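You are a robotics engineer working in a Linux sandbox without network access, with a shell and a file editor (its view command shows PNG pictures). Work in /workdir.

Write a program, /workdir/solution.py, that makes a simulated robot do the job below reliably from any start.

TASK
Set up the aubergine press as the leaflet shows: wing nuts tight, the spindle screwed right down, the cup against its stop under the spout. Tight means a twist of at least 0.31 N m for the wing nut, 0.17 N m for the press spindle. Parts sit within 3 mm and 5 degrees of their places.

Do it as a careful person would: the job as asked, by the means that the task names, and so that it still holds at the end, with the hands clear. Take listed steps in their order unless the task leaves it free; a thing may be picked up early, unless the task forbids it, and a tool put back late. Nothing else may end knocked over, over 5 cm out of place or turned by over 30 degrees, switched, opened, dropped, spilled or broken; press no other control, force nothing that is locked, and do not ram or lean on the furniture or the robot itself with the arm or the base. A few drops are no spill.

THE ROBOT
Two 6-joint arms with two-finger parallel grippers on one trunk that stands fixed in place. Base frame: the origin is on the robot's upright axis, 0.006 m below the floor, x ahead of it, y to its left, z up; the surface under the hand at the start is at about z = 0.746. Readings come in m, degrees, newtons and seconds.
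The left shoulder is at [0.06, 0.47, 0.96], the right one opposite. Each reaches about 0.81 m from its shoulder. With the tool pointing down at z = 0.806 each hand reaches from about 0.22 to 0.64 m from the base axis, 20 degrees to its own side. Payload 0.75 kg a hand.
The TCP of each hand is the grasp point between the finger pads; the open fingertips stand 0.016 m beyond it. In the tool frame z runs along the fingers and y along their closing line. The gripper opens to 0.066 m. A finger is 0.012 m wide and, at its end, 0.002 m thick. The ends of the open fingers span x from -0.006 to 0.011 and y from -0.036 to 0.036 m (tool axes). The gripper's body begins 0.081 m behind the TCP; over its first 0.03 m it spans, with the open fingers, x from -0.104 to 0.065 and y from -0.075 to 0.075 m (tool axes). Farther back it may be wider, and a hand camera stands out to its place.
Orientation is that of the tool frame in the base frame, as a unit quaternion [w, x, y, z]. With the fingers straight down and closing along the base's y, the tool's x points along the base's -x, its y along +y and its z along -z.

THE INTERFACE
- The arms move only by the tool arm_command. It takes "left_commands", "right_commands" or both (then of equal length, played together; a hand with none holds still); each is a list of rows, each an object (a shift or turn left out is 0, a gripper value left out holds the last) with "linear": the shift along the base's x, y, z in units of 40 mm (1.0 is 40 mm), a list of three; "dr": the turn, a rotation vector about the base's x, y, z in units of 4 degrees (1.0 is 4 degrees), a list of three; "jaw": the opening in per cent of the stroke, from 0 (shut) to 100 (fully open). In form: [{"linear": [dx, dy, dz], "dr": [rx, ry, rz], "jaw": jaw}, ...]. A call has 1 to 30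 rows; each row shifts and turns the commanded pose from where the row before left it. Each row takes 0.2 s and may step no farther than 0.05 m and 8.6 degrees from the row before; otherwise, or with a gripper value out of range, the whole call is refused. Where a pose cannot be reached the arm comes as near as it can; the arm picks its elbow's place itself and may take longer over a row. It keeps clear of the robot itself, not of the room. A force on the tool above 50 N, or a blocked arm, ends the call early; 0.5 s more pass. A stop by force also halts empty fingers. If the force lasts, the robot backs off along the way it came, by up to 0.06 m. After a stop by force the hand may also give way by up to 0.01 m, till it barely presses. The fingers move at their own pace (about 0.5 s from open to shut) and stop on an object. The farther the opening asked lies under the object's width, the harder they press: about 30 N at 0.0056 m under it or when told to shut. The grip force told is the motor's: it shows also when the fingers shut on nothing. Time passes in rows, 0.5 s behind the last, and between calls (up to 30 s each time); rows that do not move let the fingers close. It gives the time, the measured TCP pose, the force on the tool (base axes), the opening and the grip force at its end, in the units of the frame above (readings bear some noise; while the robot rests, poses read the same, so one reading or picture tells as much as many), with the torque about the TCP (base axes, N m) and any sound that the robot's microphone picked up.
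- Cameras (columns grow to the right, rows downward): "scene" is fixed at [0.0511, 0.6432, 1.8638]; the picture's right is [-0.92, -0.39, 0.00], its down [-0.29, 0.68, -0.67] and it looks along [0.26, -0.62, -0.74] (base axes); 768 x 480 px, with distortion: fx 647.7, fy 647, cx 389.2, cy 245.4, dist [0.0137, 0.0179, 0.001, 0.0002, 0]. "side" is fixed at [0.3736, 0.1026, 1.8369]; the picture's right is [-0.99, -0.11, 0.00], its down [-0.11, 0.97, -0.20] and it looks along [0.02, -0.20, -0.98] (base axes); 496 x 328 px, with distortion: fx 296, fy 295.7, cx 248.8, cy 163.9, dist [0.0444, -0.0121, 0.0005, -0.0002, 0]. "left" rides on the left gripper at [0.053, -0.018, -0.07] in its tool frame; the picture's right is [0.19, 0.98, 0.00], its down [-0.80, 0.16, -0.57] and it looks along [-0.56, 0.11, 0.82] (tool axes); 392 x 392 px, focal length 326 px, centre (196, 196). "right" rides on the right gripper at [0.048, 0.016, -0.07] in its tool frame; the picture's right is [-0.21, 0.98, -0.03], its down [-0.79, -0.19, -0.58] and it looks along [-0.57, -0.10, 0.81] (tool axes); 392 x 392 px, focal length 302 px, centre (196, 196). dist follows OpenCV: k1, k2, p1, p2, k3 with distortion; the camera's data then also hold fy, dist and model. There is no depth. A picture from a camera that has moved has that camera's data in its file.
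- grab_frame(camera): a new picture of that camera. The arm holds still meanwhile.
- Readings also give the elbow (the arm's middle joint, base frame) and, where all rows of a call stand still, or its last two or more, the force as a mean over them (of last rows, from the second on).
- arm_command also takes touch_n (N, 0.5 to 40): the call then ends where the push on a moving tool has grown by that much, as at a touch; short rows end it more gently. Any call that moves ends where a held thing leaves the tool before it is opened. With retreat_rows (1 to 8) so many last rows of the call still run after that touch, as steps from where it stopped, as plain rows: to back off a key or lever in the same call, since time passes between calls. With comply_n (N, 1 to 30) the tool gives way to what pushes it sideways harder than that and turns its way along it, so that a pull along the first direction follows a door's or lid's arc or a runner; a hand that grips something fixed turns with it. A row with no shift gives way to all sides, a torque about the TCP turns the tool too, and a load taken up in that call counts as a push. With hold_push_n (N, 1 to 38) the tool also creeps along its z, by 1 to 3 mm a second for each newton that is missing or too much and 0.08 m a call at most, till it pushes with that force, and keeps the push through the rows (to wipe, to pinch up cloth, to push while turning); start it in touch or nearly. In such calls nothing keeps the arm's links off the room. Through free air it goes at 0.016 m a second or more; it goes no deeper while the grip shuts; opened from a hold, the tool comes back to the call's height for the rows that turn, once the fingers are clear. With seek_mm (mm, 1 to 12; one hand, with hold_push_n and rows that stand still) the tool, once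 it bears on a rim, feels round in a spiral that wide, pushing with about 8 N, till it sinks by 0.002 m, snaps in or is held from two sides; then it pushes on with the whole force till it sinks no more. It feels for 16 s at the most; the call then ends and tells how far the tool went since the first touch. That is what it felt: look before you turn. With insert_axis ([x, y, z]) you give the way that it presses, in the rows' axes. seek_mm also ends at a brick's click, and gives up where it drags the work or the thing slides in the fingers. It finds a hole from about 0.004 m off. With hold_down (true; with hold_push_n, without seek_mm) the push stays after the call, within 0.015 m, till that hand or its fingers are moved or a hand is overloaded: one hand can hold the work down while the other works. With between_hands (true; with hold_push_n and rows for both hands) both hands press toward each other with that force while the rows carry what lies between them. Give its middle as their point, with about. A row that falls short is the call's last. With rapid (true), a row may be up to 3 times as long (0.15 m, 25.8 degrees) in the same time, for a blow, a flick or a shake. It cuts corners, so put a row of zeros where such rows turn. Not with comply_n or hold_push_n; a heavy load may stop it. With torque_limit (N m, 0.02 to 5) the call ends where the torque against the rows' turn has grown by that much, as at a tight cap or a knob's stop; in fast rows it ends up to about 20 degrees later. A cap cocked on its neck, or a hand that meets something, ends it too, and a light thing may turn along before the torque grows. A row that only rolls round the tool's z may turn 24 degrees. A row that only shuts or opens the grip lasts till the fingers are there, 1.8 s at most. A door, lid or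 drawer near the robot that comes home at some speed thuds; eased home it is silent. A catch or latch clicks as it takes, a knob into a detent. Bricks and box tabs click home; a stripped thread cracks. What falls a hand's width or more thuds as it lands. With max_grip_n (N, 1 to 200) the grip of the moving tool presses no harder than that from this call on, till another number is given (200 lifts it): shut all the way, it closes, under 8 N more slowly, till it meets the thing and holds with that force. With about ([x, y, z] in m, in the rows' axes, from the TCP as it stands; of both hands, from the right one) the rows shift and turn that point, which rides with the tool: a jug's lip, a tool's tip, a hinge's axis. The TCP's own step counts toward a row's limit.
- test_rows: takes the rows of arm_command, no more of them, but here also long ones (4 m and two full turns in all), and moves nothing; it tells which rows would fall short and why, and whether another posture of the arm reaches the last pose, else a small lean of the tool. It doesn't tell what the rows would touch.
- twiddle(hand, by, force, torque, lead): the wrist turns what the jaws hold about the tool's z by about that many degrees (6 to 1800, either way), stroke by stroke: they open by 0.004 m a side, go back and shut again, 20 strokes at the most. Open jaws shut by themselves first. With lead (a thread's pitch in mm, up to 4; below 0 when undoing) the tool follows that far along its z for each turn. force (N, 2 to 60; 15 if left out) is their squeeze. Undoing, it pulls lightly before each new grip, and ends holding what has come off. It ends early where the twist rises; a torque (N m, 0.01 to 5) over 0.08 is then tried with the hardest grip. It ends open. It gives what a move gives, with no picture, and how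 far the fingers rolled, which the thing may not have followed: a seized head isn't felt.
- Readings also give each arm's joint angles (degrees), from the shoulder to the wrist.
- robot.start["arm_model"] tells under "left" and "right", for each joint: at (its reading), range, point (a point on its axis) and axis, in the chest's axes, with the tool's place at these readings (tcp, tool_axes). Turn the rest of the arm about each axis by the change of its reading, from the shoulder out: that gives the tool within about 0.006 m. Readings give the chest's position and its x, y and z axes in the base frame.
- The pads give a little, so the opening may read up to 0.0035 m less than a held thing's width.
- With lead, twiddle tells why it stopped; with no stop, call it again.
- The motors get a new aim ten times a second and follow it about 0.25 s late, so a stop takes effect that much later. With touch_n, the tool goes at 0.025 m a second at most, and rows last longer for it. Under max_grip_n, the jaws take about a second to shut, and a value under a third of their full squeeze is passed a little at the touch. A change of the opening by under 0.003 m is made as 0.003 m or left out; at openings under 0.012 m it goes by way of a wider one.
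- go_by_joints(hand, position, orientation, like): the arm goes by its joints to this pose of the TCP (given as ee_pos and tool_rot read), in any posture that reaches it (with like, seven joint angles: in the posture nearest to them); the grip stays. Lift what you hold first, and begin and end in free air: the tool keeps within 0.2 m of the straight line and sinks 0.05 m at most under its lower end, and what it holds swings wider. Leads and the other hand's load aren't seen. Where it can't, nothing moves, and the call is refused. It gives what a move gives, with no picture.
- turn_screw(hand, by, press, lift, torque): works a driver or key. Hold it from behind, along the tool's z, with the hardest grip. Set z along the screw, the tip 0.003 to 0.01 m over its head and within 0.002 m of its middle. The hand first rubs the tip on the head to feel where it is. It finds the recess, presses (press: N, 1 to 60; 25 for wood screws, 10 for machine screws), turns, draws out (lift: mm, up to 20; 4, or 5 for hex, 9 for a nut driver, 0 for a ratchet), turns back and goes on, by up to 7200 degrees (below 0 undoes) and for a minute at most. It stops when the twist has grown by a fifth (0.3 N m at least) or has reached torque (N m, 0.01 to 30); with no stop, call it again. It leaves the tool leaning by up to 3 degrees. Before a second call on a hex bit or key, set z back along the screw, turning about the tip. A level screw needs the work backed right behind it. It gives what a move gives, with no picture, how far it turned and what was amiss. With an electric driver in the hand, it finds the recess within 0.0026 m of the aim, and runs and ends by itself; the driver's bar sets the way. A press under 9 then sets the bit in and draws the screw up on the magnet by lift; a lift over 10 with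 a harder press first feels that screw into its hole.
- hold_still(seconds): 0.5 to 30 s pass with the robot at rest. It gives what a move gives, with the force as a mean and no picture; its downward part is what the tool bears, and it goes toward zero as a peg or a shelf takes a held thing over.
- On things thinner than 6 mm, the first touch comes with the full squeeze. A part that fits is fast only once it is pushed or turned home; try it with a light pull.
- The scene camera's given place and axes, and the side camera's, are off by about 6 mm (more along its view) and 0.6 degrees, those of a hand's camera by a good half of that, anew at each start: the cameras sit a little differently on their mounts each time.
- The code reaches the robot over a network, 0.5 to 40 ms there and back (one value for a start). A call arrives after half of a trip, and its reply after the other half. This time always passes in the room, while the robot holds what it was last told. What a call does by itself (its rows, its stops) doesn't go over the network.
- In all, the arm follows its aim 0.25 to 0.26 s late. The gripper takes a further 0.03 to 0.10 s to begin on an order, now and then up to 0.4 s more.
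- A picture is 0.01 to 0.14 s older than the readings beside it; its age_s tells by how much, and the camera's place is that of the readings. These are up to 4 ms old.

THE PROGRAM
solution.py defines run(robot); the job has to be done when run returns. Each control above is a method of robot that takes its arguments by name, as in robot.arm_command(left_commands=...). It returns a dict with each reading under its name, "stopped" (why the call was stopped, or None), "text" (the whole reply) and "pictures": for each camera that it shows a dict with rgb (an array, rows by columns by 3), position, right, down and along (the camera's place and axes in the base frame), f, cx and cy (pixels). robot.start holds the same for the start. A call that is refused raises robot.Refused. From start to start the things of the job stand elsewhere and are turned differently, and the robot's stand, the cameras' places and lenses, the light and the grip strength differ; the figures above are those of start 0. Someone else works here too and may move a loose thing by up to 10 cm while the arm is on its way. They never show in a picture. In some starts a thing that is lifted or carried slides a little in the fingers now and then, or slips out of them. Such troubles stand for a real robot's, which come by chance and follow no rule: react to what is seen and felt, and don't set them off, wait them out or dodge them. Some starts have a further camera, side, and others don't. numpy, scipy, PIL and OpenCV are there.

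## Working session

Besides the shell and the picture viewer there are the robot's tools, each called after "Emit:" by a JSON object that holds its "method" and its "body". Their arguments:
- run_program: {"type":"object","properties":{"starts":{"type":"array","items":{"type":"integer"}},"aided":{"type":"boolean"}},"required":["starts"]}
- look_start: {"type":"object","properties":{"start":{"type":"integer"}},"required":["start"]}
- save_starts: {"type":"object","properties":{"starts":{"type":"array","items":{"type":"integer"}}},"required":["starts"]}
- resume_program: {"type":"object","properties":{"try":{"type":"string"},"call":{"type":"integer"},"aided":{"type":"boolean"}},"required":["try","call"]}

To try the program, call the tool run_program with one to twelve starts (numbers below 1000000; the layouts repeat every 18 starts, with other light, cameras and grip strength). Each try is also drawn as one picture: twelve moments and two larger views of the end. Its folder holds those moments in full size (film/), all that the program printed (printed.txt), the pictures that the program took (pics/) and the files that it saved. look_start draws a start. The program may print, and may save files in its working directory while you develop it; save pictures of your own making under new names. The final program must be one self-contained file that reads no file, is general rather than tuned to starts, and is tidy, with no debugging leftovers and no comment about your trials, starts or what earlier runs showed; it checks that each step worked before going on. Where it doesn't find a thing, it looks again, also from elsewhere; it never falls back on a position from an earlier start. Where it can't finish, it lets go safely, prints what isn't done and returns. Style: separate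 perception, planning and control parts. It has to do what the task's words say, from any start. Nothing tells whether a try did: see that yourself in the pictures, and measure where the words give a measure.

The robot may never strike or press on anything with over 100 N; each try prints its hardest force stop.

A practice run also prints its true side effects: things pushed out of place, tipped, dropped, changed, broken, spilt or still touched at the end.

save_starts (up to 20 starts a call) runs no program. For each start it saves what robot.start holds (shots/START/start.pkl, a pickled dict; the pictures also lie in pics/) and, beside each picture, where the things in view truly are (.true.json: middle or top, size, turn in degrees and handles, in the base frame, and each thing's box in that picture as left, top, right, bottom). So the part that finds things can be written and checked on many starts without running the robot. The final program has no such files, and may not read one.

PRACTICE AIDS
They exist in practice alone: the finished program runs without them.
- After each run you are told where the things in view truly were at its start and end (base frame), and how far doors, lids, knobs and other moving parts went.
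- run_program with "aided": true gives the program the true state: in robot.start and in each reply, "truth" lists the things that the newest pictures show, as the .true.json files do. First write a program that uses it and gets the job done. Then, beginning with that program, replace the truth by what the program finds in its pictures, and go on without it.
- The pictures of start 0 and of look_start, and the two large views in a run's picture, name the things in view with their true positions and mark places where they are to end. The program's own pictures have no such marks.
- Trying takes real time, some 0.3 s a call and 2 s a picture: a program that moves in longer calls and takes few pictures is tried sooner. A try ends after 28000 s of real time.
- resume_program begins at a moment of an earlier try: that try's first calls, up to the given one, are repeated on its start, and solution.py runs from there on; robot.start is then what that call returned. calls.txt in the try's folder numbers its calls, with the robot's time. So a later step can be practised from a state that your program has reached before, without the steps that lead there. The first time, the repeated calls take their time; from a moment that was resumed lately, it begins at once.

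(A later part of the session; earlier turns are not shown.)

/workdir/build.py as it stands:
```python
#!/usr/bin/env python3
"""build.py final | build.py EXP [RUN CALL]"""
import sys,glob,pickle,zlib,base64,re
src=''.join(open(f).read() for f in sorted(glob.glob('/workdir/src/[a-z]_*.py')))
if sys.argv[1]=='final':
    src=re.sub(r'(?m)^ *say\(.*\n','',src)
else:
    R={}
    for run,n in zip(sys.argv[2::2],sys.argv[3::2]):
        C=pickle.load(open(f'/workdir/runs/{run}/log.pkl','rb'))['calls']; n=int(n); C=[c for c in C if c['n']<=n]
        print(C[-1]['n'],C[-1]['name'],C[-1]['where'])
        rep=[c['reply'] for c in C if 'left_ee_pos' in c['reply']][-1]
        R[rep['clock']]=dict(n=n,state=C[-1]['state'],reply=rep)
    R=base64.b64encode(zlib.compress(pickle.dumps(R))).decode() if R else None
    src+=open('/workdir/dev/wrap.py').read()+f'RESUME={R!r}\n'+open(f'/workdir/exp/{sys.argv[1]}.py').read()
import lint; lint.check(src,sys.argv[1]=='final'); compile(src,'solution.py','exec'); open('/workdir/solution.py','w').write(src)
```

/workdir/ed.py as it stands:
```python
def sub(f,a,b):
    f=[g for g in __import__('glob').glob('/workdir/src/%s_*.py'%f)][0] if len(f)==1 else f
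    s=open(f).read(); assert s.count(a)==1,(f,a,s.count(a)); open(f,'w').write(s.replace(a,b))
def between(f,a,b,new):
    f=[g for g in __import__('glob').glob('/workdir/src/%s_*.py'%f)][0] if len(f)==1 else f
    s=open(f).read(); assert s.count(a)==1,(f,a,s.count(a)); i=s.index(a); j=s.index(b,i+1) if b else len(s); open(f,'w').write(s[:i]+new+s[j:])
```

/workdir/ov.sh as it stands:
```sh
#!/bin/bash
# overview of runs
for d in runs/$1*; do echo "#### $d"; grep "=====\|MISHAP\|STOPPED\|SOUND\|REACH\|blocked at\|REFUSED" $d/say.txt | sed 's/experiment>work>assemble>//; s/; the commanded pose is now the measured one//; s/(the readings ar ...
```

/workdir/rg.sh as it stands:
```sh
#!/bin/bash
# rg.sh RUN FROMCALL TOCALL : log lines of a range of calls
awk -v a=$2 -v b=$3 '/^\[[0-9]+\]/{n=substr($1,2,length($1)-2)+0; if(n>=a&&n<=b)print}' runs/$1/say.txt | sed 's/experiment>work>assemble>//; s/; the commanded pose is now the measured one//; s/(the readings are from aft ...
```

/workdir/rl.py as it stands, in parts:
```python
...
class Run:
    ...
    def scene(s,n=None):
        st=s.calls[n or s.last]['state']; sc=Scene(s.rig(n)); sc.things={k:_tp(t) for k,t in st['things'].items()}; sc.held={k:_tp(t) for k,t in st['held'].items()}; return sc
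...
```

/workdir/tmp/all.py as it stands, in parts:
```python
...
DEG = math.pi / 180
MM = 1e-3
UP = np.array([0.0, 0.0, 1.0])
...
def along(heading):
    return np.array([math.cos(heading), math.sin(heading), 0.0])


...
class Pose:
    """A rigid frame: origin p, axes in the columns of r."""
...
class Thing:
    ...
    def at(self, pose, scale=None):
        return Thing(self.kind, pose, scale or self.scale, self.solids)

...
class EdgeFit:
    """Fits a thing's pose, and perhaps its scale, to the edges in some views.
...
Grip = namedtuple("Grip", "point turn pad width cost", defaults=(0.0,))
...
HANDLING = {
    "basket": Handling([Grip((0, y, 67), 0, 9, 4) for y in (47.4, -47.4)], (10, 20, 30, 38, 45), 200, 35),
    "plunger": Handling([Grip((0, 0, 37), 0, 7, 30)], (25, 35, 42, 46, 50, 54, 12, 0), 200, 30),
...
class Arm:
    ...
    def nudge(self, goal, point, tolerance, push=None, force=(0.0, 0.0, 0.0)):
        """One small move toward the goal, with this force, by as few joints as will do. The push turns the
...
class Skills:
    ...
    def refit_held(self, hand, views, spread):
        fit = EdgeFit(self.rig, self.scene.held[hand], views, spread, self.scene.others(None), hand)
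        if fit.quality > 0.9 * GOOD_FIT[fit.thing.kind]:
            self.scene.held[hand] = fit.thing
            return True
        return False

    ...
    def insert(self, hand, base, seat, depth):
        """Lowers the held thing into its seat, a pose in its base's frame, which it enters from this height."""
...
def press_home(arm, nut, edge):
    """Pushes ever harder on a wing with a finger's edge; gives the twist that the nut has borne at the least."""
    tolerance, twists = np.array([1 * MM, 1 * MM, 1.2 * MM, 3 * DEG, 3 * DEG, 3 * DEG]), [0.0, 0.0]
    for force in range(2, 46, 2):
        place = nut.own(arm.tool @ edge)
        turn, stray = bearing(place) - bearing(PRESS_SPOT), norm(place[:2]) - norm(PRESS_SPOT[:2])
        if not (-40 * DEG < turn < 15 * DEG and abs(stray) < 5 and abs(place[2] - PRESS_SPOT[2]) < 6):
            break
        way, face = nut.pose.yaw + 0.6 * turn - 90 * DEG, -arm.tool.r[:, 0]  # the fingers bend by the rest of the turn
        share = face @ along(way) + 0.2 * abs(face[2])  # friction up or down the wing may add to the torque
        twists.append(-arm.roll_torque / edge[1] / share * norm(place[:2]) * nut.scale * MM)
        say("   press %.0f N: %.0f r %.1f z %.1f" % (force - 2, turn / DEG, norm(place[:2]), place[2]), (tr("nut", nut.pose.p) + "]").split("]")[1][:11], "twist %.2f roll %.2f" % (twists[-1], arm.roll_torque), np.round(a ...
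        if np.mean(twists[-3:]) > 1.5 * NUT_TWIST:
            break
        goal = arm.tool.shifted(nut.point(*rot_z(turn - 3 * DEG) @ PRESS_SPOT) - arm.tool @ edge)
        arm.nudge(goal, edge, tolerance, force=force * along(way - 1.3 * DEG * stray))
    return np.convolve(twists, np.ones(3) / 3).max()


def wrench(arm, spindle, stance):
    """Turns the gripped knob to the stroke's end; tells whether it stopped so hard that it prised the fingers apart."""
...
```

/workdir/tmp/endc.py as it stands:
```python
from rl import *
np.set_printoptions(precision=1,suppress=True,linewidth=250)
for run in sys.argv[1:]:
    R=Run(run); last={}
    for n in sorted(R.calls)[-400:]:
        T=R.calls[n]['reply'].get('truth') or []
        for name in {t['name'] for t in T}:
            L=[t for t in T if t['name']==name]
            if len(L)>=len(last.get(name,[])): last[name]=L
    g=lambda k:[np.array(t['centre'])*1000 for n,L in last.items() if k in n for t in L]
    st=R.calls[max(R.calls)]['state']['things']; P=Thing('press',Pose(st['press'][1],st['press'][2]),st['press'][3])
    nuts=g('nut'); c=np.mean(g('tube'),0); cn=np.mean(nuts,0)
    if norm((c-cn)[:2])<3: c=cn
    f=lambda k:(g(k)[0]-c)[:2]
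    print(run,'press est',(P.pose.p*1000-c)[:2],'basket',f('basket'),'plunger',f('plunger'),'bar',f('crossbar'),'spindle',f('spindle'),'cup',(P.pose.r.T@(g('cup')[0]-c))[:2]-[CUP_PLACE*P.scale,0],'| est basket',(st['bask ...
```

```bash
cd /workdir && cat > tmp/e.py <<'E'
import sys; sys.path.insert(0,'/workdir')
from ed import *
sub('f','Grip((0, y, 67), 0, 9, 4)','Grip((0, y, 70), 0, 12, 4)')
sub('h','''        arm.nudge(goal, edge, tolerance, force=force * along(way - 1.3 * DEG * stray))
''','''        try:
            arm.nudge(goal, edge, tolerance, force=force * along(way - 1.3 * DEG * stray))
        except Halted:
            break
''')
sub('h','''        fit = EdgeFit(self.rig, self.scene.held[hand], views, spread, self.scene.others(None), hand)
''','''        """Corrects how a thing sits in the fingers. A tube's flanks don't show how far it has slid, so that is tried."""
        held, others = self.scene.held[hand], self.scene.others(None)
        fits = {slid: EdgeFit(self.rig, held.at(held.pose @ Pose(-slid * MM * UP)), views, spread, others, hand)
                for slid in (range(-10, 26, 5) if held.kind == "tube" else (0,))}
        fit = fits[max(fits, key=lambda slid: fits[slid].quality - 0.06 * (abs(slid) > 5))]
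''')
E
python3 tmp/e.py && python3 build.py final && python3 build.py all && rm -rf src_v31 && cp -r src src_v31 && cat exp/all.py
```

```text
ATTR? {'_replace', 'detectAndCompute', 'pt'}
unused set()
long [1704]
ATTR? {'pt', 'detectAndCompute', '_replace'}
def experiment(j):
    try:
        j.get_ready()
        for n,t in j.scene.things.items(): say(n,t.pose.p/MM,'%.1f %.3f'%(t.pose.yaw/DEG,t.scale))
        j.work(); print('DONE')
    finally:
        j.clear_hands()
        j.view('scene'); say('clock %.0f'%j.link.reply['clock'])
```

```bash
cd /workdir && cat > tmp/e.py <<'E'
import sys; sys.path.insert(0,'/workdir')
from ed import *
sub('h','''Corrects how a thing sits in the fingers. A tube's flanks don't show how far it has slid, so that is tried.''','''Corrects how a thing sits in the fingers; a tube, whose flanks fit anywhere, is tried at several heights.''')
E
python3 tmp/e.py && python3 build.py final && python3 build.py all && rm -rf src_v31 && cp -r src src_v31
```

```text
ATTR? {'pt', '_replace', 'detectAndCompute'}
unused set()
long []
ATTR? {'pt', '_replace', 'detectAndCompute'}
```

Emit:
{"method": "run_program", "body": {"starts": [54,55,58,60,64,65,68,71], "aided": true}}

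```text
start 54: the program ran to its end; ended at 2748 s after 1659 calls; force stops 3, the hardest at 50 N; side effects: none; picture: runs/032_start54/film.png
truly, at the start (base frame, m): press basket middle [0.42, 0.106, 0.787], turned -104.0 degrees; wooden plunger middle [0.544, 0.041, 0.769], turned -104.0 degrees; spacer tube middle [0.493, -0.374, 0.858], turned -11.0 degrees; spacer tube middle [0.516, -0.437, 0.858], turned 5.0 degrees; crossbar middle [0.285, -0.41, 0.756], turned -109.0 degrees; drip cup middle [0.663, 0.167, 0.767], turned -133.0 degrees; wing nut middle [0.497, 0.165, 0.758], turned -104.0 degrees; wing nut middle [0.646, 0.079, 0.758], turned -132.0 degrees; press spindle middle [0.585, -0.49, 0.8], turned -133.0 degrees
truly, at the end (base frame, m): press basket middle [0.532, -0.17, 0.86], turned -138.0 degrees; wooden plunger middle [0.533, -0.17, 0.895], turned -137.0 degrees; spacer tube middle [0.551, -0.08, 0.841], turned 19.0 degrees; spacer tube middle [0.516, -0.259, 0.841], turned 21.0 degrees; crossbar middle [0.533, -0.169, 0.929], turned 79.0 degrees; drip cup middle [0.429, -0.149, 0.783], turned -115.0 degrees; wing nut middle [0.515, -0.259, 0.946], turned 63.0 degrees; wing nut middle [0.55, -0.08, 0.946], turned -97.0 degrees; press spindle middle [0.533, -0.169, 0.966], turned 60.0 degrees; peg block middle [0.542, -0.447, 0.774], turned -46.0 degrees
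The basket is in place.
The plunger is in place.
The first tube is in place.
The second tube is in place.
The crossbar is in place.
The first nut is tight.
The second nut is tight.
The spindle is tight.
The cup is in place.
DONE

start 55: the program ran to its end; ended at 2383 s after 1427 calls; force stops 0; side effects: none; picture: runs/032_start55/film.png
truly, at the start (base frame, m): press basket middle [0.434, 0.27, 0.787], turned -88.0 degrees; wooden plunger middle [0.599, 0.257, 0.771], turned -132.0 degrees; spacer tube middle [0.595, -0.256, 0.854], turned -71.0 degrees; spacer tube middle [0.608, -0.285, 0.854], turned -45.0 degrees; crossbar middle [0.411, -0.335, 0.758], turned -99.0 degrees; drip cup middle [0.698, 0.388, 0.768], turned -85.0 degrees; wing nut middle [0.534, 0.389, 0.76], turned -93.0 degrees; wing nut middle [0.414, 0.369, 0.76], turned -86.0 degrees; press spindle middle [0.558, -0.359, 0.799], turned -144.0 degrees; peg block middle [0.587, -0.31, 0.775], turned -121.0 degrees
truly, at the end (base frame, m): press basket middle [0.552, 0.023, 0.856], turned 173.0 degrees; wooden plunger middle [0.551, 0.023, 0.889], turned 169.0 degrees; spacer tube middle [0.549, 0.108, 0.838], turned 28.0 degrees; spacer tube middle [0.554, -0.062, 0.838], turned 33.0 degrees; crossbar middle [0.551, 0.023, 0.921], turned -89.0 degrees; drip cup middle [0.451, 0.02, 0.783], turned -103.0 degrees; wing nut middle [0.549, 0.109, 0.937], turned -74.0 degrees; wing nut middle [0.554, -0.062, 0.937], turned 8.0 degrees; press spindle middle [0.551, 0.023, 0.956], turned -45.0 degrees
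The basket is in place.
The plunger is in place.
The first tube is in place.
The second tube is in place.
The crossbar is in place.
The first nut is tight.
The second nut is tight.
The spindle is tight.
The cup is in place.
DONE

start 58: the program ran to its end; ended at 2589 s after 1488 calls; force stops 0; side effects: none; picture: runs/032_start58/film.png
truly, at the start (base frame, m): press basket middle [0.452, 0.128, 0.782], turned -129.0 degrees; wooden plunger middle [0.673, 0.119, 0.765], turned -112.0 degrees; spacer tube middle [0.623, -0.339, 0.852], turned 167.0 degrees; spacer tube middle [0.606, -0.385, 0.852], turned 152.0 degrees; crossbar middle [0.416, -0.405, 0.751], turned -81.0 degrees; drip cup middle [0.72, 0.218, 0.762], turned -99.0 degrees; wing nut middle [0.48, 0.241, 0.753], turned -101.0 degrees; wing nut middle [0.574, 0.221, 0.753], turned -95.0 degrees; press spindle middle [0.604, -0.487, 0.795], turned -155.0 degrees
truly, at the end (base frame, m): press basket middle [0.578, -0.102, 0.854], turned 103.0 degrees; wooden plunger middle [0.577, -0.102, 0.889], turned -158.0 degrees; spacer tube middle [0.563, -0.192, 0.836], turned 178.0 degrees; spacer tube middle [0.592, -0.013, 0.836], turned 73.0 degrees; crossbar middle [0.577, -0.102, 0.924], turned 81.0 degrees; drip cup middle [0.474, -0.086, 0.778], turned -105.0 degrees; wing nut middle [0.563, -0.192, 0.94], turned 100.0 degrees; wing nut middle [0.591, -0.014, 0.94], turned -132.0 degrees; press spindle middle [0.577, -0.102, 0.96], turned -108.0 degrees
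The basket is in place.
The plunger is in place.
The first tube is in place.
The second tube is in place.
The crossbar is in place.
The first nut is tight.
The second nut is tight.
The spindle is tight.
The cup is in place.
DONE

start 60: the program ran to its end; ended at 2698 s after 1628 calls; force stops 1, the hardest at 50 N; side effects: none; picture: runs/032_start60/film.png
truly, at the start (base frame, m): press basket middle [0.398, 0.177, 0.777], turned -146.0 degrees; wooden plunger middle [0.671, 0.168, 0.76], turned -79.0 degrees; spacer tube middle [0.596, -0.232, 0.848], turned 1.0 degrees; spacer tube middle [0.639, -0.277, 0.848], turned -175.0 degrees; crossbar middle [0.428, -0.278, 0.746], turned -69.0 degrees; drip cup middle [0.582, 0.397, 0.757], turned -83.0 degrees; wing nut middle [0.556, 0.262, 0.748], turned -59.0 degrees; wing nut middle [0.456, 0.291, 0.748], turned -136.0 degrees; press spindle middle [0.641, -0.373, 0.79], turned 40.0 degrees
truly, at the end (base frame, m): press basket middle [0.557, -0.014, 0.851], turned -57.0 degrees; wooden plunger middle [0.558, -0.014, 0.886], turned -119.0 degrees; spacer tube middle [0.558, -0.105, 0.832], turned 3.0 degrees; spacer tube middle [0.558, 0.078, 0.832], turned -33.0 degrees; crossbar middle [0.557, -0.014, 0.92], turned -89.0 degrees; drip cup middle [0.452, -0.015, 0.774], turned -160.0 degrees; wing nut middle [0.558, -0.105, 0.937], turned 177.0 degrees; wing nut middle [0.557, 0.078, 0.937], turned 94.0 degrees; press spindle middle [0.557, -0.014, 0.957], turned -119.0 degrees
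The basket is in place.
The plunger is in place.
The first tube is in place.
The second tube is in place.
The crossbar is in place.
The first nut is tight.
The second nut is tight.
The spindle is tight.
The cup is in place.
DONE

start 64: the program ran to its end; ended at 2658 s after 1562 calls; force stops 1, the hardest at 50 N; side effects: none; picture: runs/032_start64/film.png
truly, at the start (base frame, m): press basket middle [0.449, 0.197, 0.775], turned -118.0 degrees; wooden plunger middle [0.621, 0.241, 0.759], turned -88.0 degrees; spacer tube middle [0.552, -0.235, 0.841], turned 58.0 degrees; spacer tube middle [0.577, -0.254, 0.841], turned -81.0 degrees; crossbar middle [0.442, -0.301, 0.746], turned -97.0 degrees; drip cup middle [0.715, 0.271, 0.756], turned -59.0 degrees; wing nut middle [0.428, 0.324, 0.748], turned -102.0 degrees; wing nut middle [0.643, 0.345, 0.748], turned -124.0 degrees; press spindle middle [0.613, -0.331, 0.787], turned 9.0 degrees
truly, at the end (base frame, m): press basket middle [0.577, -0.004, 0.843], turned -39.0 degrees; wooden plunger middle [0.578, -0.005, 0.876], turned -58.0 degrees; spacer tube middle [0.581, 0.08, 0.826], turned 138.0 degrees; spacer tube middle [0.576, -0.089, 0.826], turned -10.0 degrees; crossbar middle [0.578, -0.004, 0.908], turned -92.0 degrees; drip cup middle [0.48, -0.002, 0.771], turned -41.0 degrees; wing nut middle [0.575, -0.09, 0.924], turned 146.0 degrees; wing nut middle [0.581, 0.08, 0.924], turned 74.0 degrees; press spindle middle [0.578, -0.004, 0.943], turned 47.0 degrees
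The basket is in place.
The plunger is in place.
The first tube is in place.
The second tube is in place.
The crossbar is in place.
The first nut is tight.
The second nut is tight.
The spindle is tight.
The cup is in place.
DONE

start 65: the program ran to its end; ended at 2666 s after 1608 calls; force stops 0; side effects: none; picture: runs/032_start65/film.png
truly, at the start (base frame, m): press basket middle [0.39, 0.181, 0.786], turned -95.0 degrees; wooden plunger middle [0.649, 0.133, 0.769], turned -65.0 degrees; spacer tube middle [0.642, -0.331, 0.851], turned 114.0 degrees; spacer tube middle [0.632, -0.385, 0.851], turned 49.0 degrees; crossbar middle [0.466, -0.33, 0.757], turned -93.0 degrees; drip cup middle [0.612, 0.276, 0.767], turned -36.0 degrees; wing nut middle [0.424, 0.327, 0.759], turned -91.0 degrees; wing nut middle [0.531, 0.258, 0.759], turned -76.0 degrees; press spindle middle [0.629, -0.434, 0.797], turned -68.0 degrees
truly, at the end (base frame, m): press basket middle [0.564, -0.056, 0.853], turned 146.0 degrees; wooden plunger middle [0.564, -0.058, 0.886], turned -48.0 degrees; spacer tube middle [0.563, -0.141, 0.836], turned 130.0 degrees; spacer tube middle [0.564, 0.028, 0.836], turned 176.0 degrees; crossbar middle [0.563, -0.057, 0.917], turned -90.0 degrees; drip cup middle [0.466, -0.058, 0.782], turned -15.0 degrees; wing nut middle [0.564, -0.141, 0.933], turned -135.0 degrees; wing nut middle [0.564, 0.027, 0.933], turned -14.0 degrees; press spindle middle [0.563, -0.057, 0.952], turned 179.0 degrees
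The basket is in place.
The plunger is in place.
The first tube is in place.
The second tube is in place.
The crossbar is in place.
The first nut is tight.
The second nut is tight.
The spindle is tight.
The cup is in place.
DONE

start 68: the program ran to its end; ended at 2384 s after 1397 calls; force stops 1, the hardest at 50 N; side effects: none; picture: runs/032_start68/film.png
truly, at the start (base frame, m): press basket middle [0.465, 0.197, 0.771], turned -139.0 degrees; wooden plunger middle [0.636, 0.17, 0.754], turned -124.0 degrees; spacer tube middle [0.548, -0.324, 0.839], turned 163.0 degrees; spacer tube middle [0.522, -0.364, 0.839], turned -27.0 degrees; crossbar middle [0.369, -0.275, 0.741], turned -98.0 degrees; drip cup middle [0.68, 0.279, 0.752], turned -124.0 degrees; wing nut middle [0.375, 0.243, 0.743], turned -70.0 degrees; wing nut middle [0.568, 0.201, 0.743], turned -76.0 degrees; press spindle middle [0.512, -0.431, 0.783], turned 139.0 degrees
truly, at the end (base frame, m): press basket middle [0.554, -0.032, 0.841], turned 171.0 degrees; wooden plunger middle [0.553, -0.033, 0.874], turned -108.0 degrees; spacer tube middle [0.547, -0.119, 0.823], turned 179.0 degrees; spacer tube middle [0.56, 0.053, 0.823], turned -86.0 degrees; crossbar middle [0.553, -0.033, 0.907], turned 85.0 degrees; drip cup middle [0.452, -0.025, 0.767], turned -138.0 degrees; wing nut middle [0.547, -0.12, 0.923], turned 164.0 degrees; wing nut middle [0.56, 0.054, 0.923], turned -61.0 degrees; press spindle middle [0.553, -0.033, 0.942], turned -166.0 degrees
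The basket is in place.
The plunger is in place.
The first tube is in place.
The second tube is in place.
The crossbar is in place.
The first nut is tight.
The second nut is tight.
The spindle is tight.
The cup is in place.
DONE

start 71: the program ran to its end; ended at 2514 s after 1506 calls; force stops 0; side effects: none; picture: runs/032_start71/film.png
truly, at the start (base frame, m): press basket middle [0.449, 0.156, 0.775], turned -91.0 degrees; wooden plunger middle [0.654, 0.204, 0.758], turned -123.0 degrees; spacer tube middle [0.649, -0.26, 0.844], turned 33.0 degrees; spacer tube middle [0.618, -0.313, 0.844], turned -44.0 degrees; crossbar middle [0.406, -0.289, 0.745], turned -91.0 degrees; drip cup middle [0.673, 0.309, 0.756], turned -138.0 degrees; wing nut middle [0.461, 0.323, 0.747], turned -54.0 degrees; wing nut middle [0.568, 0.285, 0.747], turned -88.0 degrees; press spindle middle [0.563, -0.339, 0.788], turned -67.0 degrees
truly, at the end (base frame, m): press basket middle [0.568, -0.016, 0.846], turned 137.0 degrees; wooden plunger middle [0.568, -0.015, 0.881], turned -105.0 degrees; spacer tube middle [0.567, -0.105, 0.828], turned 48.0 degrees; spacer tube middle [0.57, 0.072, 0.828], turned 50.0 degrees; crossbar middle [0.568, -0.016, 0.914], turned -91.0 degrees; drip cup middle [0.466, -0.015, 0.771], turned -136.0 degrees; wing nut middle [0.567, -0.105, 0.93], turned 100.0 degrees; wing nut middle [0.569, 0.072, 0.93], turned -150.0 degrees; press spindle middle [0.568, -0.016, 0.95], turned 71.0 degrees
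The basket is in place.
The plunger is in place.
The first tube is in place.
The second tube is in place.
The crossbar is in place.
The first nut is tight.
The second nut is tight.
The spindle is tight.
The cup is in place.
DONE
```

```bash
cd /workdir; ./ov.sh 032; ./py tmp/endc.py $(ls runs | grep ^032); grep -h "TWIST" runs/032*/say.txt | awk '{printf "%s ", $3}'
```

```text
#### runs/032_start54
[59] basket 116 | [168] plunger 347 | [221] first tube 437 | [273] second tube 538 | [328] crossbar 643 | [381] first nut 741 | [771] STOPPED (left hand): 50 N tighten>screw_nut>force_on>press_home>nudge | [776] STOPPED (left hand): 50 N tighten>screw_nut>force_on>withdraw>slide | [793] STOPPED (right hand): 50 N tighten>screw_nut>run_down>slide | [831] second nut 1396 | [1182] spindle 1863 | [1604] cup 2630
#### runs/032_start55
[59] basket 114 | [111] plunger 245 | [163] first tube 330 | [262] second tube 518 | [314] crossbar 621 | [410] first nut 793 | [701] second nut 1166 | [1042] spindle 1620 | [1378] cup 2287
#### runs/032_start58
[59] basket 115 | [150] plunger 317 | [268] first tube 533 | [322] second tube 652 | [377] crossbar 756 | [432] first nut 854 | [774] second nut 1348 | [1085] spindle 1789 | [1438] cup 2485
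#### runs/032_start60
[59] basket 112 | [106] plunger 236 | [154] first tube 317 | [255] second tube 522 | [309] crossbar 622 | [324] STOPPED (right hand): the held thing left the tool bring>hoist>lift>slide | [325] MISHAP the right arm was stopped: (right hand): the held thing left the tool | [392] first nut 769 | [731] STOPPED (left hand): 50 N tighten>screw_nut>force_on>press_home>nudge | [744] second nut 1211 | [1141] spindle 1742 | [1574] cup 2592
#### runs/032_start64
[58] basket 114 | [110] plunger 243 | [166] first tube 338 | [264] second tube 531 | [322] crossbar 642 | [372] first nut 729 | [716] second nut 1166 | [1056] STOPPED (right hand): 50 N tighten>screw_nut>force_on>press_home>nudge | [1069] spindle 1637 | [1511] cup 2556
#### runs/032_start65
[59] basket 113 | [145] plunger 310 | [194] first tube 402 | [292] second tube 587 | [345] crossbar 687 | [403] first nut 783 | [817] second nut 1342 | [1196] STOPPED (right hand): the arm was blocked (hand on something outside) tighten>screw_nut>force_on>press_home>nudge | [1206] spindle 1860 | [1558] cup 2562
#### runs/032_start68
[58] basket 110 | [158] plunger 322 | [213] first tube 418 | [311] second tube 619 | [368] crossbar 729 | [424] first nut 831 | [695] second nut 1188 | [710] STOPPED (left hand): the held thing left the tool bring>insert>move | [711] MISHAP the left arm was stopped: (left hand): the held thing left the tool | [981] STOPPED (right hand): 50 N tighten>screw_nut>force_on>press_home>nudge | [994] spindle 1590 | [1348] cup 2278
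#### runs/032_start71
[59] basket 112 | [146] plunger 307 | [203] first tube 408 | [303] second tube 597 | [360] crossbar 698 | [414] first nut 791 | [719] second nut 1179 | [1065] spindle 1642 | [1457] cup 2408
032_start54 press est [-0.6 -0.8] basket [-0.5 -0.5] plunger [ 0.5 -0.5] bar [0.5 0.5] spindle [0.5 0.5] cup [-0.4  0.2] | est basket [-1.5 -1.6] est plunger [ 0.6 -1.8]
032_start55 press est [4.4 1.5] basket [ 0.5 -0.5] plunger [-0.5 -0.5] bar [-0.5 -0.5] spindle [-0.5 -0.5] cup [-2.  -0.2] | est basket [5.1 0.9] est plunger [5.6 0.5]
032_start58 press est [2.3 1.2] basket [1. 1.] plunger [0. 1.] bar [0. 1.] spindle [0. 1.] cup [-0.2  0.8] | est basket [3.4 1. ] est plunger [3.6 1.8]
032_start60 press est [-4.6  3.7] basket [-0.5 -0.5] plunger [ 0.5 -0.5] bar [-0.5 -0.5] spindle [-0.5 -0.5] cup [-0.1 -0.9] | est basket [-5.   2.8] est plunger [-4.   2.7]
032_start64 press est [0.2 3.4] basket [-1.  1.] plunger [0. 0.] bar [0. 1.] spindle [0. 1.] cup [0.  0.4] | est basket [-1.   3.8] est plunger [0.9 2.5]
032_start65 press est [6.8 5.1] basket [0. 1.] plunger [ 0. -1.] bar [-1.  0.] spindle [-1.  0.] cup [-0.7 -0.5] | est basket [6.7 4.8] est plunger [7.8 3.6]
032_start68 press est [ 1.4 -0.2] basket [0.5 1. ] plunger [-0.5  0. ] bar [-0.5  0. ] spindle [-0.5  0. ] cup [-1.5  0.3] | est basket [2.3 1.1] est plunger [ 2.8 -0.3]
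032_start71 press est [ 3.2 -2.1] basket [0.  0.5] plunger [0.  1.5] bar [0.  0.5] spindle [0.  0.5] cup [ 0.1 -0.5] | est basket [ 4.1 -2.6] est plunger [ 4.8 -1.4]
0.36 0.36 0.40 0.55 0.48 0.46 0.28 0.51 0.49 0.61 0.48 0.03 0.47 0.60 0.20 0.31 0.49 0.43 0.46 0.56 0.47 0.52 
```

```bash
cd /workdir && ./rg.sh 032_start68 700 770 | cut -c1-200 | head -50; echo; ./rg.sh 032_start54 735 831 | grep -v "fit#\|sweep" | cut -c1-170 | head -90
```

```text
[700] fit#240 nut [698, 700] q0.79 n268 d [ 0.01 0.42 -0.31] [-0. 0. -0.73]
[700] fit#241 nut [698, 700] q0.36 n265 d [ 0.02 0.39 -0.37] [ 0. -0. -3.77]
[700] fit#242 nut [698, 700] q0.35 n275 d [-0.06 0.54 -0.1 ] [ 0. 0. -1.4]
[700] fit#243 nut [698, 700] q0.26 n277 d [ 0.03 0.46 -0.27] [0. 0. 1.72]
[704] fit#244 nut [704] q0.78 n143 d [-0.11 0. 0.08] [ 0. 0. -0.24]
[707] opening 16.1 for 17.1
[708] load 0.4 [0.375, 0.241, 0.774] yaw -71.0 tilt 0 z [0.762, 0.785]
[709] fit#245 nut left [709] q0.75 n110 d [ 1.32 -0.4 -2.28] [ 0.97 0.26 -0.55]
[710] STOPPED row 10 (left hand): the held thing left the tool bring>insert>move>persist><lambda>>travel>follow
[711] MISHAP the left arm was stopped: row 10 (left hand): the held thing left the tool
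[726] fit#246 block [719, 721, 724, 725, 726] q0.88 n402 d [ 0.06 0.22 -0.04] [-0. -0. -0.12]
[726] fit#247 cup [719, 721, 724, 725, 726] q0.86 n436 d [-0.15 0.11 -0.02] [-0. -0. 0.]
[726] fit#248 spindle [719, 721, 724, 725, 726] q0.78 n98 d [-0.17 -0.43 0.03] [0. 0. 0.07]
[726] fit#249 nut [719, 721, 724, 725, 726] q0.73 n514 d [ 0.92 -3.28 -0.26] [-0. 0. 0.08]
[726] fit#250 nut [719, 721, 724, 725, 726] q0.19 n184 d [ 4.41 -7.23 0.07] [ 0. -0. 20.65]
[726] fit#251 nut [719, 721, 724, 725, 726] q0.42 n186 d [4.05 1.09 0.13] [-0. -0. 11.66]
[726] fit#252 nut [719, 721, 724, 725, 726] q0.00 n0 d [0. 0. 0.] [0. 0. 0.]
[726] LEG second nut right 1.80 lean 46 cant 0 ((0, 0, 8.5), -14)
[732] fit#253 nut [732] q0.76 n139 d [-0.32 -0.45 0.28] [0. 0. 0.03]
[732] fit#254 nut [732] q0.37 n129 d [ 0.44 -0.4 -0.03] [0. 0. 9.26]
[732] fit#255 nut [732] q0.40 n126 d [ 0.25 -0.24 -0.02] [-0. -0. -2.81]
[732] fit#256 nut [732] q0.38 n131 d [ 0.48 -0.44 0.04] [ 0. 0. -4.5]
[734] fit#257 nut [732, 734] q0.76 n269 d [-0.18 -0.17 0.23] [ 0. -0. 0.1]
[734] fit#258 nut [732, 734] q0.32 n266 d [-0.02 -0.32 0.39] [ 0. 0. -0.6]
[734] fit#259 nut [732, 734] q0.37 n255 d [-0.32 -0.31 0.3 ] [-0. -0. -2.54]
[734] fit#260 nut [732, 734] q0.31 n269 d [ 0.21 -0.26 0.24] [ 0. 0. -4.6]
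[739] fit#261 nut [739] q0.69 n121 d [ 0.17 -0.25 0.25] [ 0. -0. -0.07]
[743] opening 15.1 for 17.1
[744] load 0.6 [0.36, 0.156, 0.77] yaw -70.0 tilt 1 z [0.759, 0.781]
[745] fit#262 nut right [745] q0.65 n65 d [-0.23 -0.71 -0.05] [-3.22 -0.32 -3.08]
[754] fit#263 press [749, 751, 753] q0.52 n41 d [ 0.02 -0.26 0.2 ] [-0. 0. 0.11]
[754] fit#264 nut right [749, 751, 753] q0.68 n64 d [-0.13 -0.05 0.17] [-0.6 0.08 -0.32]
[764] left -1.7 [0.547, -0.12, 0.929] yaw -165.0 tilt 0 z [0.918, 0.94]
[766] engage -30 risen 0.8 [0.547, -0.12, 0.929] yaw 165.0 tilt 0 z [0.918, 0.94] 0.0153

[736] STROKE 62 [549.34 -81.62 935.36] 83 [0.55, -0.08, 0.946] yaw -97.0 tilt 0 z [0.934, 0.958]
[751] CRANK left lean 60 wing 151 from heading, 131 from radial 82 [0.55, -0.08, 0.946] yaw -98.0 tilt 0 z [0.934, 0.958]
[757] press 0 N: 4 r 18.1 z 14.5 yaw -98.0 twist 0.02 roll -0.04 [ 4. -1. -3.] [ 0.01 0.04 -0.12 -0.42 0.03 0.31]
[758] press 2 N: -0 r 18.6 z 14.3 yaw -98.0 twist 0.10 roll -0.18 [-7. 7. 0.] [-0.41 -0.12 0.18 0.19 -0.14 -1.07]
[759] press 4 N: -1 r 18.9 z 14.0 yaw -98.0 twist 0.16 roll -0.27 [16. -5. -4.] [-0.76 -0.02 -0.08 0.1 -0.53 -1.4 ]
[760] press 6 N: -1 r 17.5 z 15.2 yaw -98.0 twist 0.19 roll -0.35 [-4. 6. 0.] [-1.15 0.01 -0.28 -0.75 -0.4 -0.83]
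[761] press 8 N: -2 r 17.4 z 15.4 yaw -98.0 twist 0.21 roll -0.39 [-4. 8. 1.] [-1.53 -0.04 -0.15 -1.19 -0.96 -0.65]
[762] press 10 N: -2 r 17.7 z 15.0 yaw -98.0 twist 0.21 roll -0.37 [-4. 11. 2.] [-1.92 -0.05 -0.21 -1.03 -1.26 -0.64]
[763] press 12 N: -2 r 17.1 z 15.0 yaw -98.0 twist 0.25 roll -0.46 [-1. 11. 3.] [-2.36 -0.03 -0.31 -0.96 -1.24 -1.53]
[764] press 14 N: -4 r 17.1 z 13.3 yaw -98.0 twist 0.33 roll -0.61 [7. 8. 0.] [-2.76 -0.08 -0.64 -1.72 -1.16 -1.1 ]
[765] press 16 N: -4 r 17.4 z 13.0 yaw -98.0 twist 0.33 roll -0.60 [21. 1. -2.] [-3.26 -0.13 -0.18 -0.2 -2.22 -2.55]
[766] press 18 N: -2 r 15.1 z 15.6 yaw -98.0 twist 0.29 roll -0.59 [ 5. 12. 2.] [-3.77 0.03 -0.59 -1.29 -1.61 -2.23]
[767] press 20 N: -3 r 14.9 z 15.3 yaw -99.0 twist 0.40 roll -0.83 [14. 9. 2.] [-4.2 -0.06 -0.43 -2.12 -2.19 -1.51]
[768] press 22 N: -3 r 13.8 z 15.4 yaw -99.0 twist 0.37 roll -0.81 [ 9. 13. 1.] [-4.98 -0.04 -0.56 -1.73 -2.02 -1.68]
[769] press 24 N: -3 r 13.7 z 14.4 yaw -99.0 twist 0.32 roll -0.70 [ 7. 17. 2.] [-5.69 -0.1 -0.71 -1.39 -1.54 -2.49]
[770] press 26 N: -5 r 13.2 z 18.5 yaw -99.0 twist 0.37 roll -0.82 [ 8. 18. -3.] [-5.99 -1.35 -0.55 -1.32 -2. -2.62]
[771] STOPPED row 2 (left hand): the force on the tool passed its limit at 50 N tighten>screw_nut>force_on>press_home>nudge
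[773] TWIST 0.36 True
[776] STOPPED row 4 (left hand): the force on the tool passed its limit at 50 N tighten>screw_nut>force_on>withdraw>slide>persist><lambda>>travel>follow
[778] STANCE right [30. 38.45] 38
[782] STROKE 59 [549.15 -81.9 935.48] 79 [0.55, -0.08, 0.946] yaw -100.0 tilt 0 z [0.934, 0.958]
[793] STOPPED row 4 (right hand): the force on the tool passed its limit at 50 N tighten>screw_nut>run_down>slide>persist><lambda>>travel>follow
[800] CRANK left lean 56 wing 145 from heading, 134 from radial 85 [0.55, -0.08, 0.946] yaw -94.0 tilt 0 z [0.934, 0.958]
[807] press 0 N: 5 r 18.5 z 13.2 yaw -94.0 twist -0.00 roll 0.00 [ 3. -3. -2.] [0. 0. 0. 0. 0. 0.]
[808] press 2 N: -1 r 18.7 z 14.8 yaw -94.0 twist 0.04 roll -0.06 [-2. 3. -1.] [-0.42 0.06 -0.12 0.41 -0.12 -0.9 ]
[809] press 4 N: -1 r 16.5 z 15.9 yaw -94.0 twist 0.11 roll -0.20 [ 4. -0. 5.] [-0.88 1.51 -0.2 -0.95 -0.22 0. ]
[810] press 6 N: -2 r 18.4 z 13.3 yaw -94.0 twist 0.16 roll -0.27 [ 5. 3. -3.] [-1.21 -0.08 -0.2 -1.12 -0.43 0.17]
[811] press 8 N: -3 r 16.8 z 14.7 yaw -95.0 twist 0.14 roll -0.26 [-6. 13. 3.] [-1.71 -0.04 -0.14 -0.32 -0.72 -1.38]
[812] press 10 N: -3 r 17.1 z 14.0 yaw -95.0 twist 0.26 roll -0.46 [1. 8. 1.] [-2.07 0.01 -0.4 -1.34 -0.75 -0.74]
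[813] press 12 N: -3 r 16.7 z 13.4 yaw -95.0 twist 0.30 roll -0.54 [-3. 13. 2.] [-2.53 -0.02 -0.52 -1.21 -0.6 -1.51]
[814] press 14 N: -4 r 17.1 z 13.2 yaw -95.0 twist 0.37 roll -0.64 [16. 0. -1.] [-2.89 -0.06 -0.26 -1.12 -1.36 -1.87]
[815] press 16 N: -5 r 17.1 z 13.3 yaw -95.0 twist 0.33 roll -0.57 [13. 7. 1.] [-3.19 -0.08 -0.27 -1.38 -1.62 -2.16]
[816] press 18 N: -6 r 16.8 z 14.0 yaw -97.0 twist 0.34 roll -0.59 [ 6. 12. 2.] [-3.62 -0.06 -0.37 -1.37 -1.51 -2.29]
[817] press 20 N: -7 r 16.5 z 14.1 yaw -97.0 twist 0.41 roll -0.73 [18. 5. 0.] [-3.94 -0.07 -0.47 -2.04 -1.79 -1.5 ]
[818] press 22 N: -7 r 14.4 z 15.9 yaw -97.0 twist 0.38 roll -0.76 [13. 10. 2.] [-4.61 -0.04 -0.47 -1.33 -1.36 -2.43]
[819] press 24 N: -7 r 14.2 z 15.8 yaw -97.0 twist 0.41 roll -0.83 [15. 12. 1.] [-5.21 -0.07 -0.51 -2.31 -1.27 -1.58]
[820] press 26 N: -7 r 13.7 z 15.6 yaw -98.0 twist 0.36 roll -0.75 [14. 16. 1.] [-5.59 -0.07 -0.61 -3.29 -1.39 -0.66]
[821] press 28 N: -8 r 14.3 z 14.5 yaw -98.0 twist 0.42 roll -0.83 [28. 5. -2.] [-6.16 -0.16 -0.42 -1.9 -1.86 -2.08]
[823] TWIST 0.40 True
[826] TIGHT first nut [-0.31 -0.12 -6.85] [0.55, -0.08, 0.946] yaw -98.0 tilt 0 z [0.934, 0.958]
[831] CHECK first nut [ 0.12 -0.15 -7.9 ] tilt 0.2 [0.55, -0.08, 0.946] yaw -98.0 tilt 0 z [0.934, 0.958]
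[831] ===== second nut clock 1396
[831] LEG second nut left 0.11 relay lean 15 cant 0 ((0, 0, 8.5), 0)
```

```bash
cd /workdir && python3 build.py final && wc -l solution.py && grep -n "say\b\|tr(\|truth\|open(\|pickle\|DEV" solution.py; sed -n '/^class Rig/,/^# Perception: finding/p' solution.py | head -300
```

```text
ATTR? {'pt', 'detectAndCompute', '_replace'}
unused set()
long []
2209 solution.py
1407:            self.reply = getattr(self.robot, name)(**arguments)
class Rig:
    """Where arms and cameras truly are, given their readings.

    Errors of a camera: shift, turn, focal length. A hand adds its base's shift and tilt and
    its six joint offsets.
    """

    FIXED_SPREAD = np.array([6 * MM, 6 * MM, 12 * MM] + [0.6 * DEG] * 3 + [0.004])
    HAND_SPREAD = np.array([5 * MM] * 3 + [0.3 * DEG] * 3 + [0.004] + [6 * MM, 6 * MM, 3 * MM] + [0.4 * DEG] * 2
                           + [a * DEG for a in (1.5, 0.6, 0.6, 5, 3, 3)])

    def __init__(self, start):
        self.mounts, self.errors = {}, {}
        self.table = None
        for name, picture in start["pictures"].items():
            self.add_camera(name, picture, start)

    def add_camera(self, name, picture, reply):
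        given = given_camera(picture)
        self.mounts[name] = read_pose(reply, name).inverse() @ given if name in SIDE else given
        self.errors[name] = np.zeros(len(self.spread(name)))

    def spread(self, name):
        return self.HAND_SPREAD if name in SIDE else self.FIXED_SPREAD

    def base(self, hand):
        e = self.errors[hand]
        return Pose().turned([e[10], e[11], 0.0], shoulder(hand)).shifted(e[7:10])

    def tool(self, hand, q):
        return self.base(hand) @ forward(hand, q + self.errors[hand][12:])

    def limbs(self, hand, q):
        """Shoulder, elbow and wrist, and the tool's pose."""
        elbow, wrist, tool = skeleton(hand, q + self.errors[hand][12:])
        base = self.base(hand)
        return base @ np.array([shoulder(hand), elbow, wrist]), base @ tool

    def bodies(self, hand, q, opening):
        """The arm as things: two fingers, the gripper and two links."""
        hinges, tool = self.limbs(hand, q)
        things = [Thing("finger", tool @ Pose([0, s * opening / 2, 0]), solids=FINGERS[s]) for s in FINGERS]
        things.append(Thing("gripper", tool))
        across = unit(np.cross(UP, hinges[2] - hinges[0]))
        for start, way in zip(hinges, unit(np.diff(hinges, axis=0))):
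            things.append(Thing("link", Pose(start, np.column_stack([np.cross(across, way), across, way]))))
        return things

    def joints(self, hand, tool):
        return inverse(hand, self.base(hand).inverse() @ tool) - self.errors[hand][12:]

    def mount(self, name):
        e = self.errors[name]
        return self.mounts[name] @ Pose(e[:3], rot(e[3:6]))

    def camera(self, name, joints):
        return self.tool(name, joints[name]) @ self.mount(name) if name in SIDE else self.mount(name)

    def view(self, name, picture, joints, openings):
        if name in SIDE:
            joints = {**joints, name: inverse(name, given_camera(picture) @ self.mounts[name].inverse())}
        return self.place(View(name, picture, joints, openings))

    def place(self, view):
        view.pose = self.camera(view.name, view.joints)
        view.f = view.given_f * (1 + self.errors[view.name][6])
        return view

    def sensitivity(self, view):
        """How the camera's place, turn and focal length follow its errors, 7 x n."""
        errors, step = self.errors[view.name], 1e-5
        columns = np.zeros((7, len(errors)))
        for i in range(len(errors)):
            errors[i] += step
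            moved = self.camera(view.name, view.joints)
            errors[i] -= step
            spin = moved.r @ view.pose.r.T
            columns[:6, i] = np.array([*(moved.p - view.pose.p), spin[2, 1], spin[0, 2], spin[1, 0]]) / step
        columns[6, 6] = 1.0
        return columns


def features(view):
    if "features" not in view.cache:
        grey = cv2.cvtColor(view.rgb, cv2.COLOR_RGB2GRAY)
        bright = max(np.percentile(grey, 90), 20)
        lit = cv2.morphologyEx((grey > 0.3 * bright).astype(np.uint8), cv2.MORPH_CLOSE, np.ones((15, 15)))
        sift = cv2.SIFT_create(1500 if view.name in SIDE else 4000, 3, 0.004 * bright / 170, 12, 1.6, True)
        keys, codes = sift.detectAndCompute(grey, cv2.erode(lit, np.ones((11, 11))))
        if codes is None:
            codes = np.ones((0, 128), np.float32)
        view.cache["features"] = (np.array([k.pt for k in keys]).reshape(-1, 2),
                                  np.sqrt(codes / np.maximum(codes.sum(1, keepdims=True), 1)))
    return view.cache["features"]


def match_pair(a, b, slack):
    """Pairs of features of two views whose rays meet within the slack angle."""
    (pa, ca), (pb, cb) = features(a), features(b)
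    none = np.zeros((0, 2), int)
    if min(len(pa), len(pb)) < 20 or a.pose.r[:, 2] @ b.pose.r[:, 2] < 0.2:
        return none
    baseline = b.pose.p - a.pose.p
    planes = unit(np.cross(baseline, a.rays(pa))).astype(np.float32)
    apart = np.abs(planes @ b.rays(pb).T.astype(np.float32))
    limit = slack * (1 + 0.1 / max(norm(baseline), 0.01))
    likeness = (ca @ cb.T) * (apart < max(limit, 0.03))
    rows, best, back = np.arange(len(pa)), likeness.argmax(1), likeness.argmax(0)
    first = likeness[rows, best]
    likeness[rows, best] = 0
    sure = (1 - first < 0.6 * (1 - likeness.max(1))) & (back[best] == rows) & (apart[rows, best] < limit)
    rows = rows[sure & (first > 0.88)]
    if len(rows) < 10:
        return none
    if slack > 1 * DEG:
        _, agree = cv2.findEssentialMat((pa[rows] - a.centre) / a.f, (pb[best[rows]] - b.centre) / b.f,
                                        np.eye(3), cv2.USAC_FAST, 0.99, 1.2 / 330)
        if agree is None or agree.sum() < 10:
            return none
        rows = rows[agree[:, 0] > 0]
    return np.column_stack([rows, best[rows]])


class Bundle:
    """Adjusts the rig's errors, and the points that several pictures share, until all agree."""

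    def __init__(self, rig, views, slack):
        self.rig, self.views = rig, views
        first = np.cumsum([0] + [len(features(v)[0]) for v in views])
        links = np.vstack([match_pair(views[i], views[j], slack) + first[[i, j]]
                           for i, j in itertools.combinations(range(len(views)), 2)])
        if len(links) < 100:
            raise Trouble("the pictures have too little in common to calibrate the arms")
        graph = sparse.coo_matrix((np.ones(len(links)), links.T), shape=(first[-1], first[-1]))
        track = connected_components(graph, directed=False)[1]
        shared = np.bincount(track)[track] >= 2
        self.seen_in = np.repeat(np.arange(len(views)), np.diff(first))[shared]
        self.pixels = np.vstack([features(v)[0] for v in views])[shared]
        self.track = np.unique(track[shared], return_inverse=True)[1]
        self.points = self.triangulate()
        self.on_table = np.zeros(len(self.points), bool)
        self.misses = None

    def total(self, values):
        sums = np.zeros((self.track.max() + 1,) + values.shape[1:])
        np.add.at(sums, self.track, values)
        return sums

    def triangulate(self):
        rays = np.vstack([v.rays(self.pixels[self.seen_in == i]) for i, v in enumerate(self.views)])
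        eyes = np.array([v.pose.p for v in self.views])[self.seen_in]
        across = np.eye(3) - rays[:, :, None] * rays[:, None]
        pull = 2e-4
        aims = np.einsum("nij,nj->ni", across, eyes) + pull * (eyes + 0.6 * rays)
        return np.linalg.solve(self.total(across + pull * np.eye(3)), self.total(aims)[..., None])[..., 0]

    def find_table(self):
        """Marks the points on the table's top; they tell which way is up."""
        p = self.points
        near = (p[:, 0] > 0.22) & (p[:, 0] < 0.9) & (abs(p[:, 1]) < 0.6) & (abs(p[:, 2] - 0.745) < 0.05)
        near &= self.total(1.0 * (self.misses < 1.0)) >= 2
        if near.sum() < 20:
            raise Trouble("the table was not found")
        basis = np.column_stack([p[:, :2], np.ones(len(p))])
        plane = least_squares(lambda a: basis[near] @ a - p[near, 2], [0.0, 0.0, np.median(p[near, 2])],
                              loss="cauchy", f_scale=1.5 * MM).x
        self.on_table = near & (abs(basis @ plane - p[:, 2]) < 2 * MM)
        self.rig.table = float(np.median(p[self.on_table, 2]))

    def step(self, scale):
        """One robust Gauss-Newton step; misses beyond the scale (pixels) count less and less."""
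        rig, names = self.rig, sorted({v.name for v in self.views})
        first = dict(zip(names, np.cumsum([0] + [len(rig.errors[n]) for n in names])))
        count = sum(len(rig.errors[n]) for n in names) + 1
        miss = np.zeros((len(self.track), 2))
        by_point, by_error = np.zeros(miss.shape + (3,)), np.zeros(miss.shape + (count,))
        for i, view in enumerate(self.views):
            mine = self.seen_in == i
            points = self.points[self.track[mine]]
            pixels, d = view.project(points), view.derivative(points)
            by_camera = np.concatenate([-d, d @ skew(points - view.pose.p), (pixels - view.centre)[..., None]], 2)
            columns = rig.sensitivity(view)
            by_error[mine, :, first[view.name]:first[view.name] + columns.shape[1]] = by_camera @ columns
            miss[mine], by_point[mine] = pixels - self.pixels[mine], d
        self.misses = norm(miss)
        weight = ((self.misses < 300) / np.hypot(scale, self.misses))[:, None]
        miss, by_point, by_error = miss * weight, by_point * weight[..., None], by_error * weight[..., None]
        flat = by_error.reshape(-1, count)
        stiffness = np.concatenate([rig.spread(n) ** -2.0 for n in names] + [[1.0]])
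        h_errors = flat.T @ flat + np.diag(stiffness)
        g_errors = flat.T @ miss.ravel() + stiffness * np.concatenate([rig.errors[n] for n in names] + [[0.0]])
        transposed = by_point.transpose(0, 2, 1)
        h_points = self.total(transposed @ by_point) + np.eye(3)
        h_mixed = self.total(transposed @ by_error)
        g_points = self.total((transposed @ miss[..., None])[..., 0])
        if self.on_table.any():
            height = self.points[:, 2] - rig.table
            pull = self.on_table / ((1.5 * MM) ** 2 + height ** 2)
            h_points[:, 2, 2] += pull
            h_mixed[:, 2, -1] -= pull
            h_errors[-1, -1] += pull.sum()
            g_points[:, 2] += pull * height
            g_errors[-1] -= pull @ height
        loose = np.linalg.inv(h_points)
        carried = (loose @ h_mixed).reshape(-1, count)
        change = -np.linalg.solve(h_errors - h_mixed.reshape(-1, count).T @ carried,
                                  g_errors - carried.T @ g_points.ravel())
        self.points -= np.clip((loose @ (g_points + h_mixed @ change)[..., None])[..., 0], -0.15, 0.15)
        for name in names:
            rig.errors[name] += change[first[name]:first[name] + len(rig.errors[name])]
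        if self.on_table.any():
            rig.table += change[-1]
        for view in self.views:
            rig.place(view)


def calibrate(rig, views):
    """Calibrates the rig: first with loosely matched features, then with closely matched ones."""
    for slack, scales in ((9 * DEG, np.geomspace(25, 0.7, 18)), (0.5 * DEG, np.geomspace(2, 0.5, 4))):
        bundle = Bundle(rig, views, slack)
        for scale in scales:
            bundle.step(scale)
        bundle.find_table()
        for _ in range(4):
            bundle.step(0.5)


# ======================================================================================
# Perception: finding things and fitting their shapes to the edges in the pictures
```

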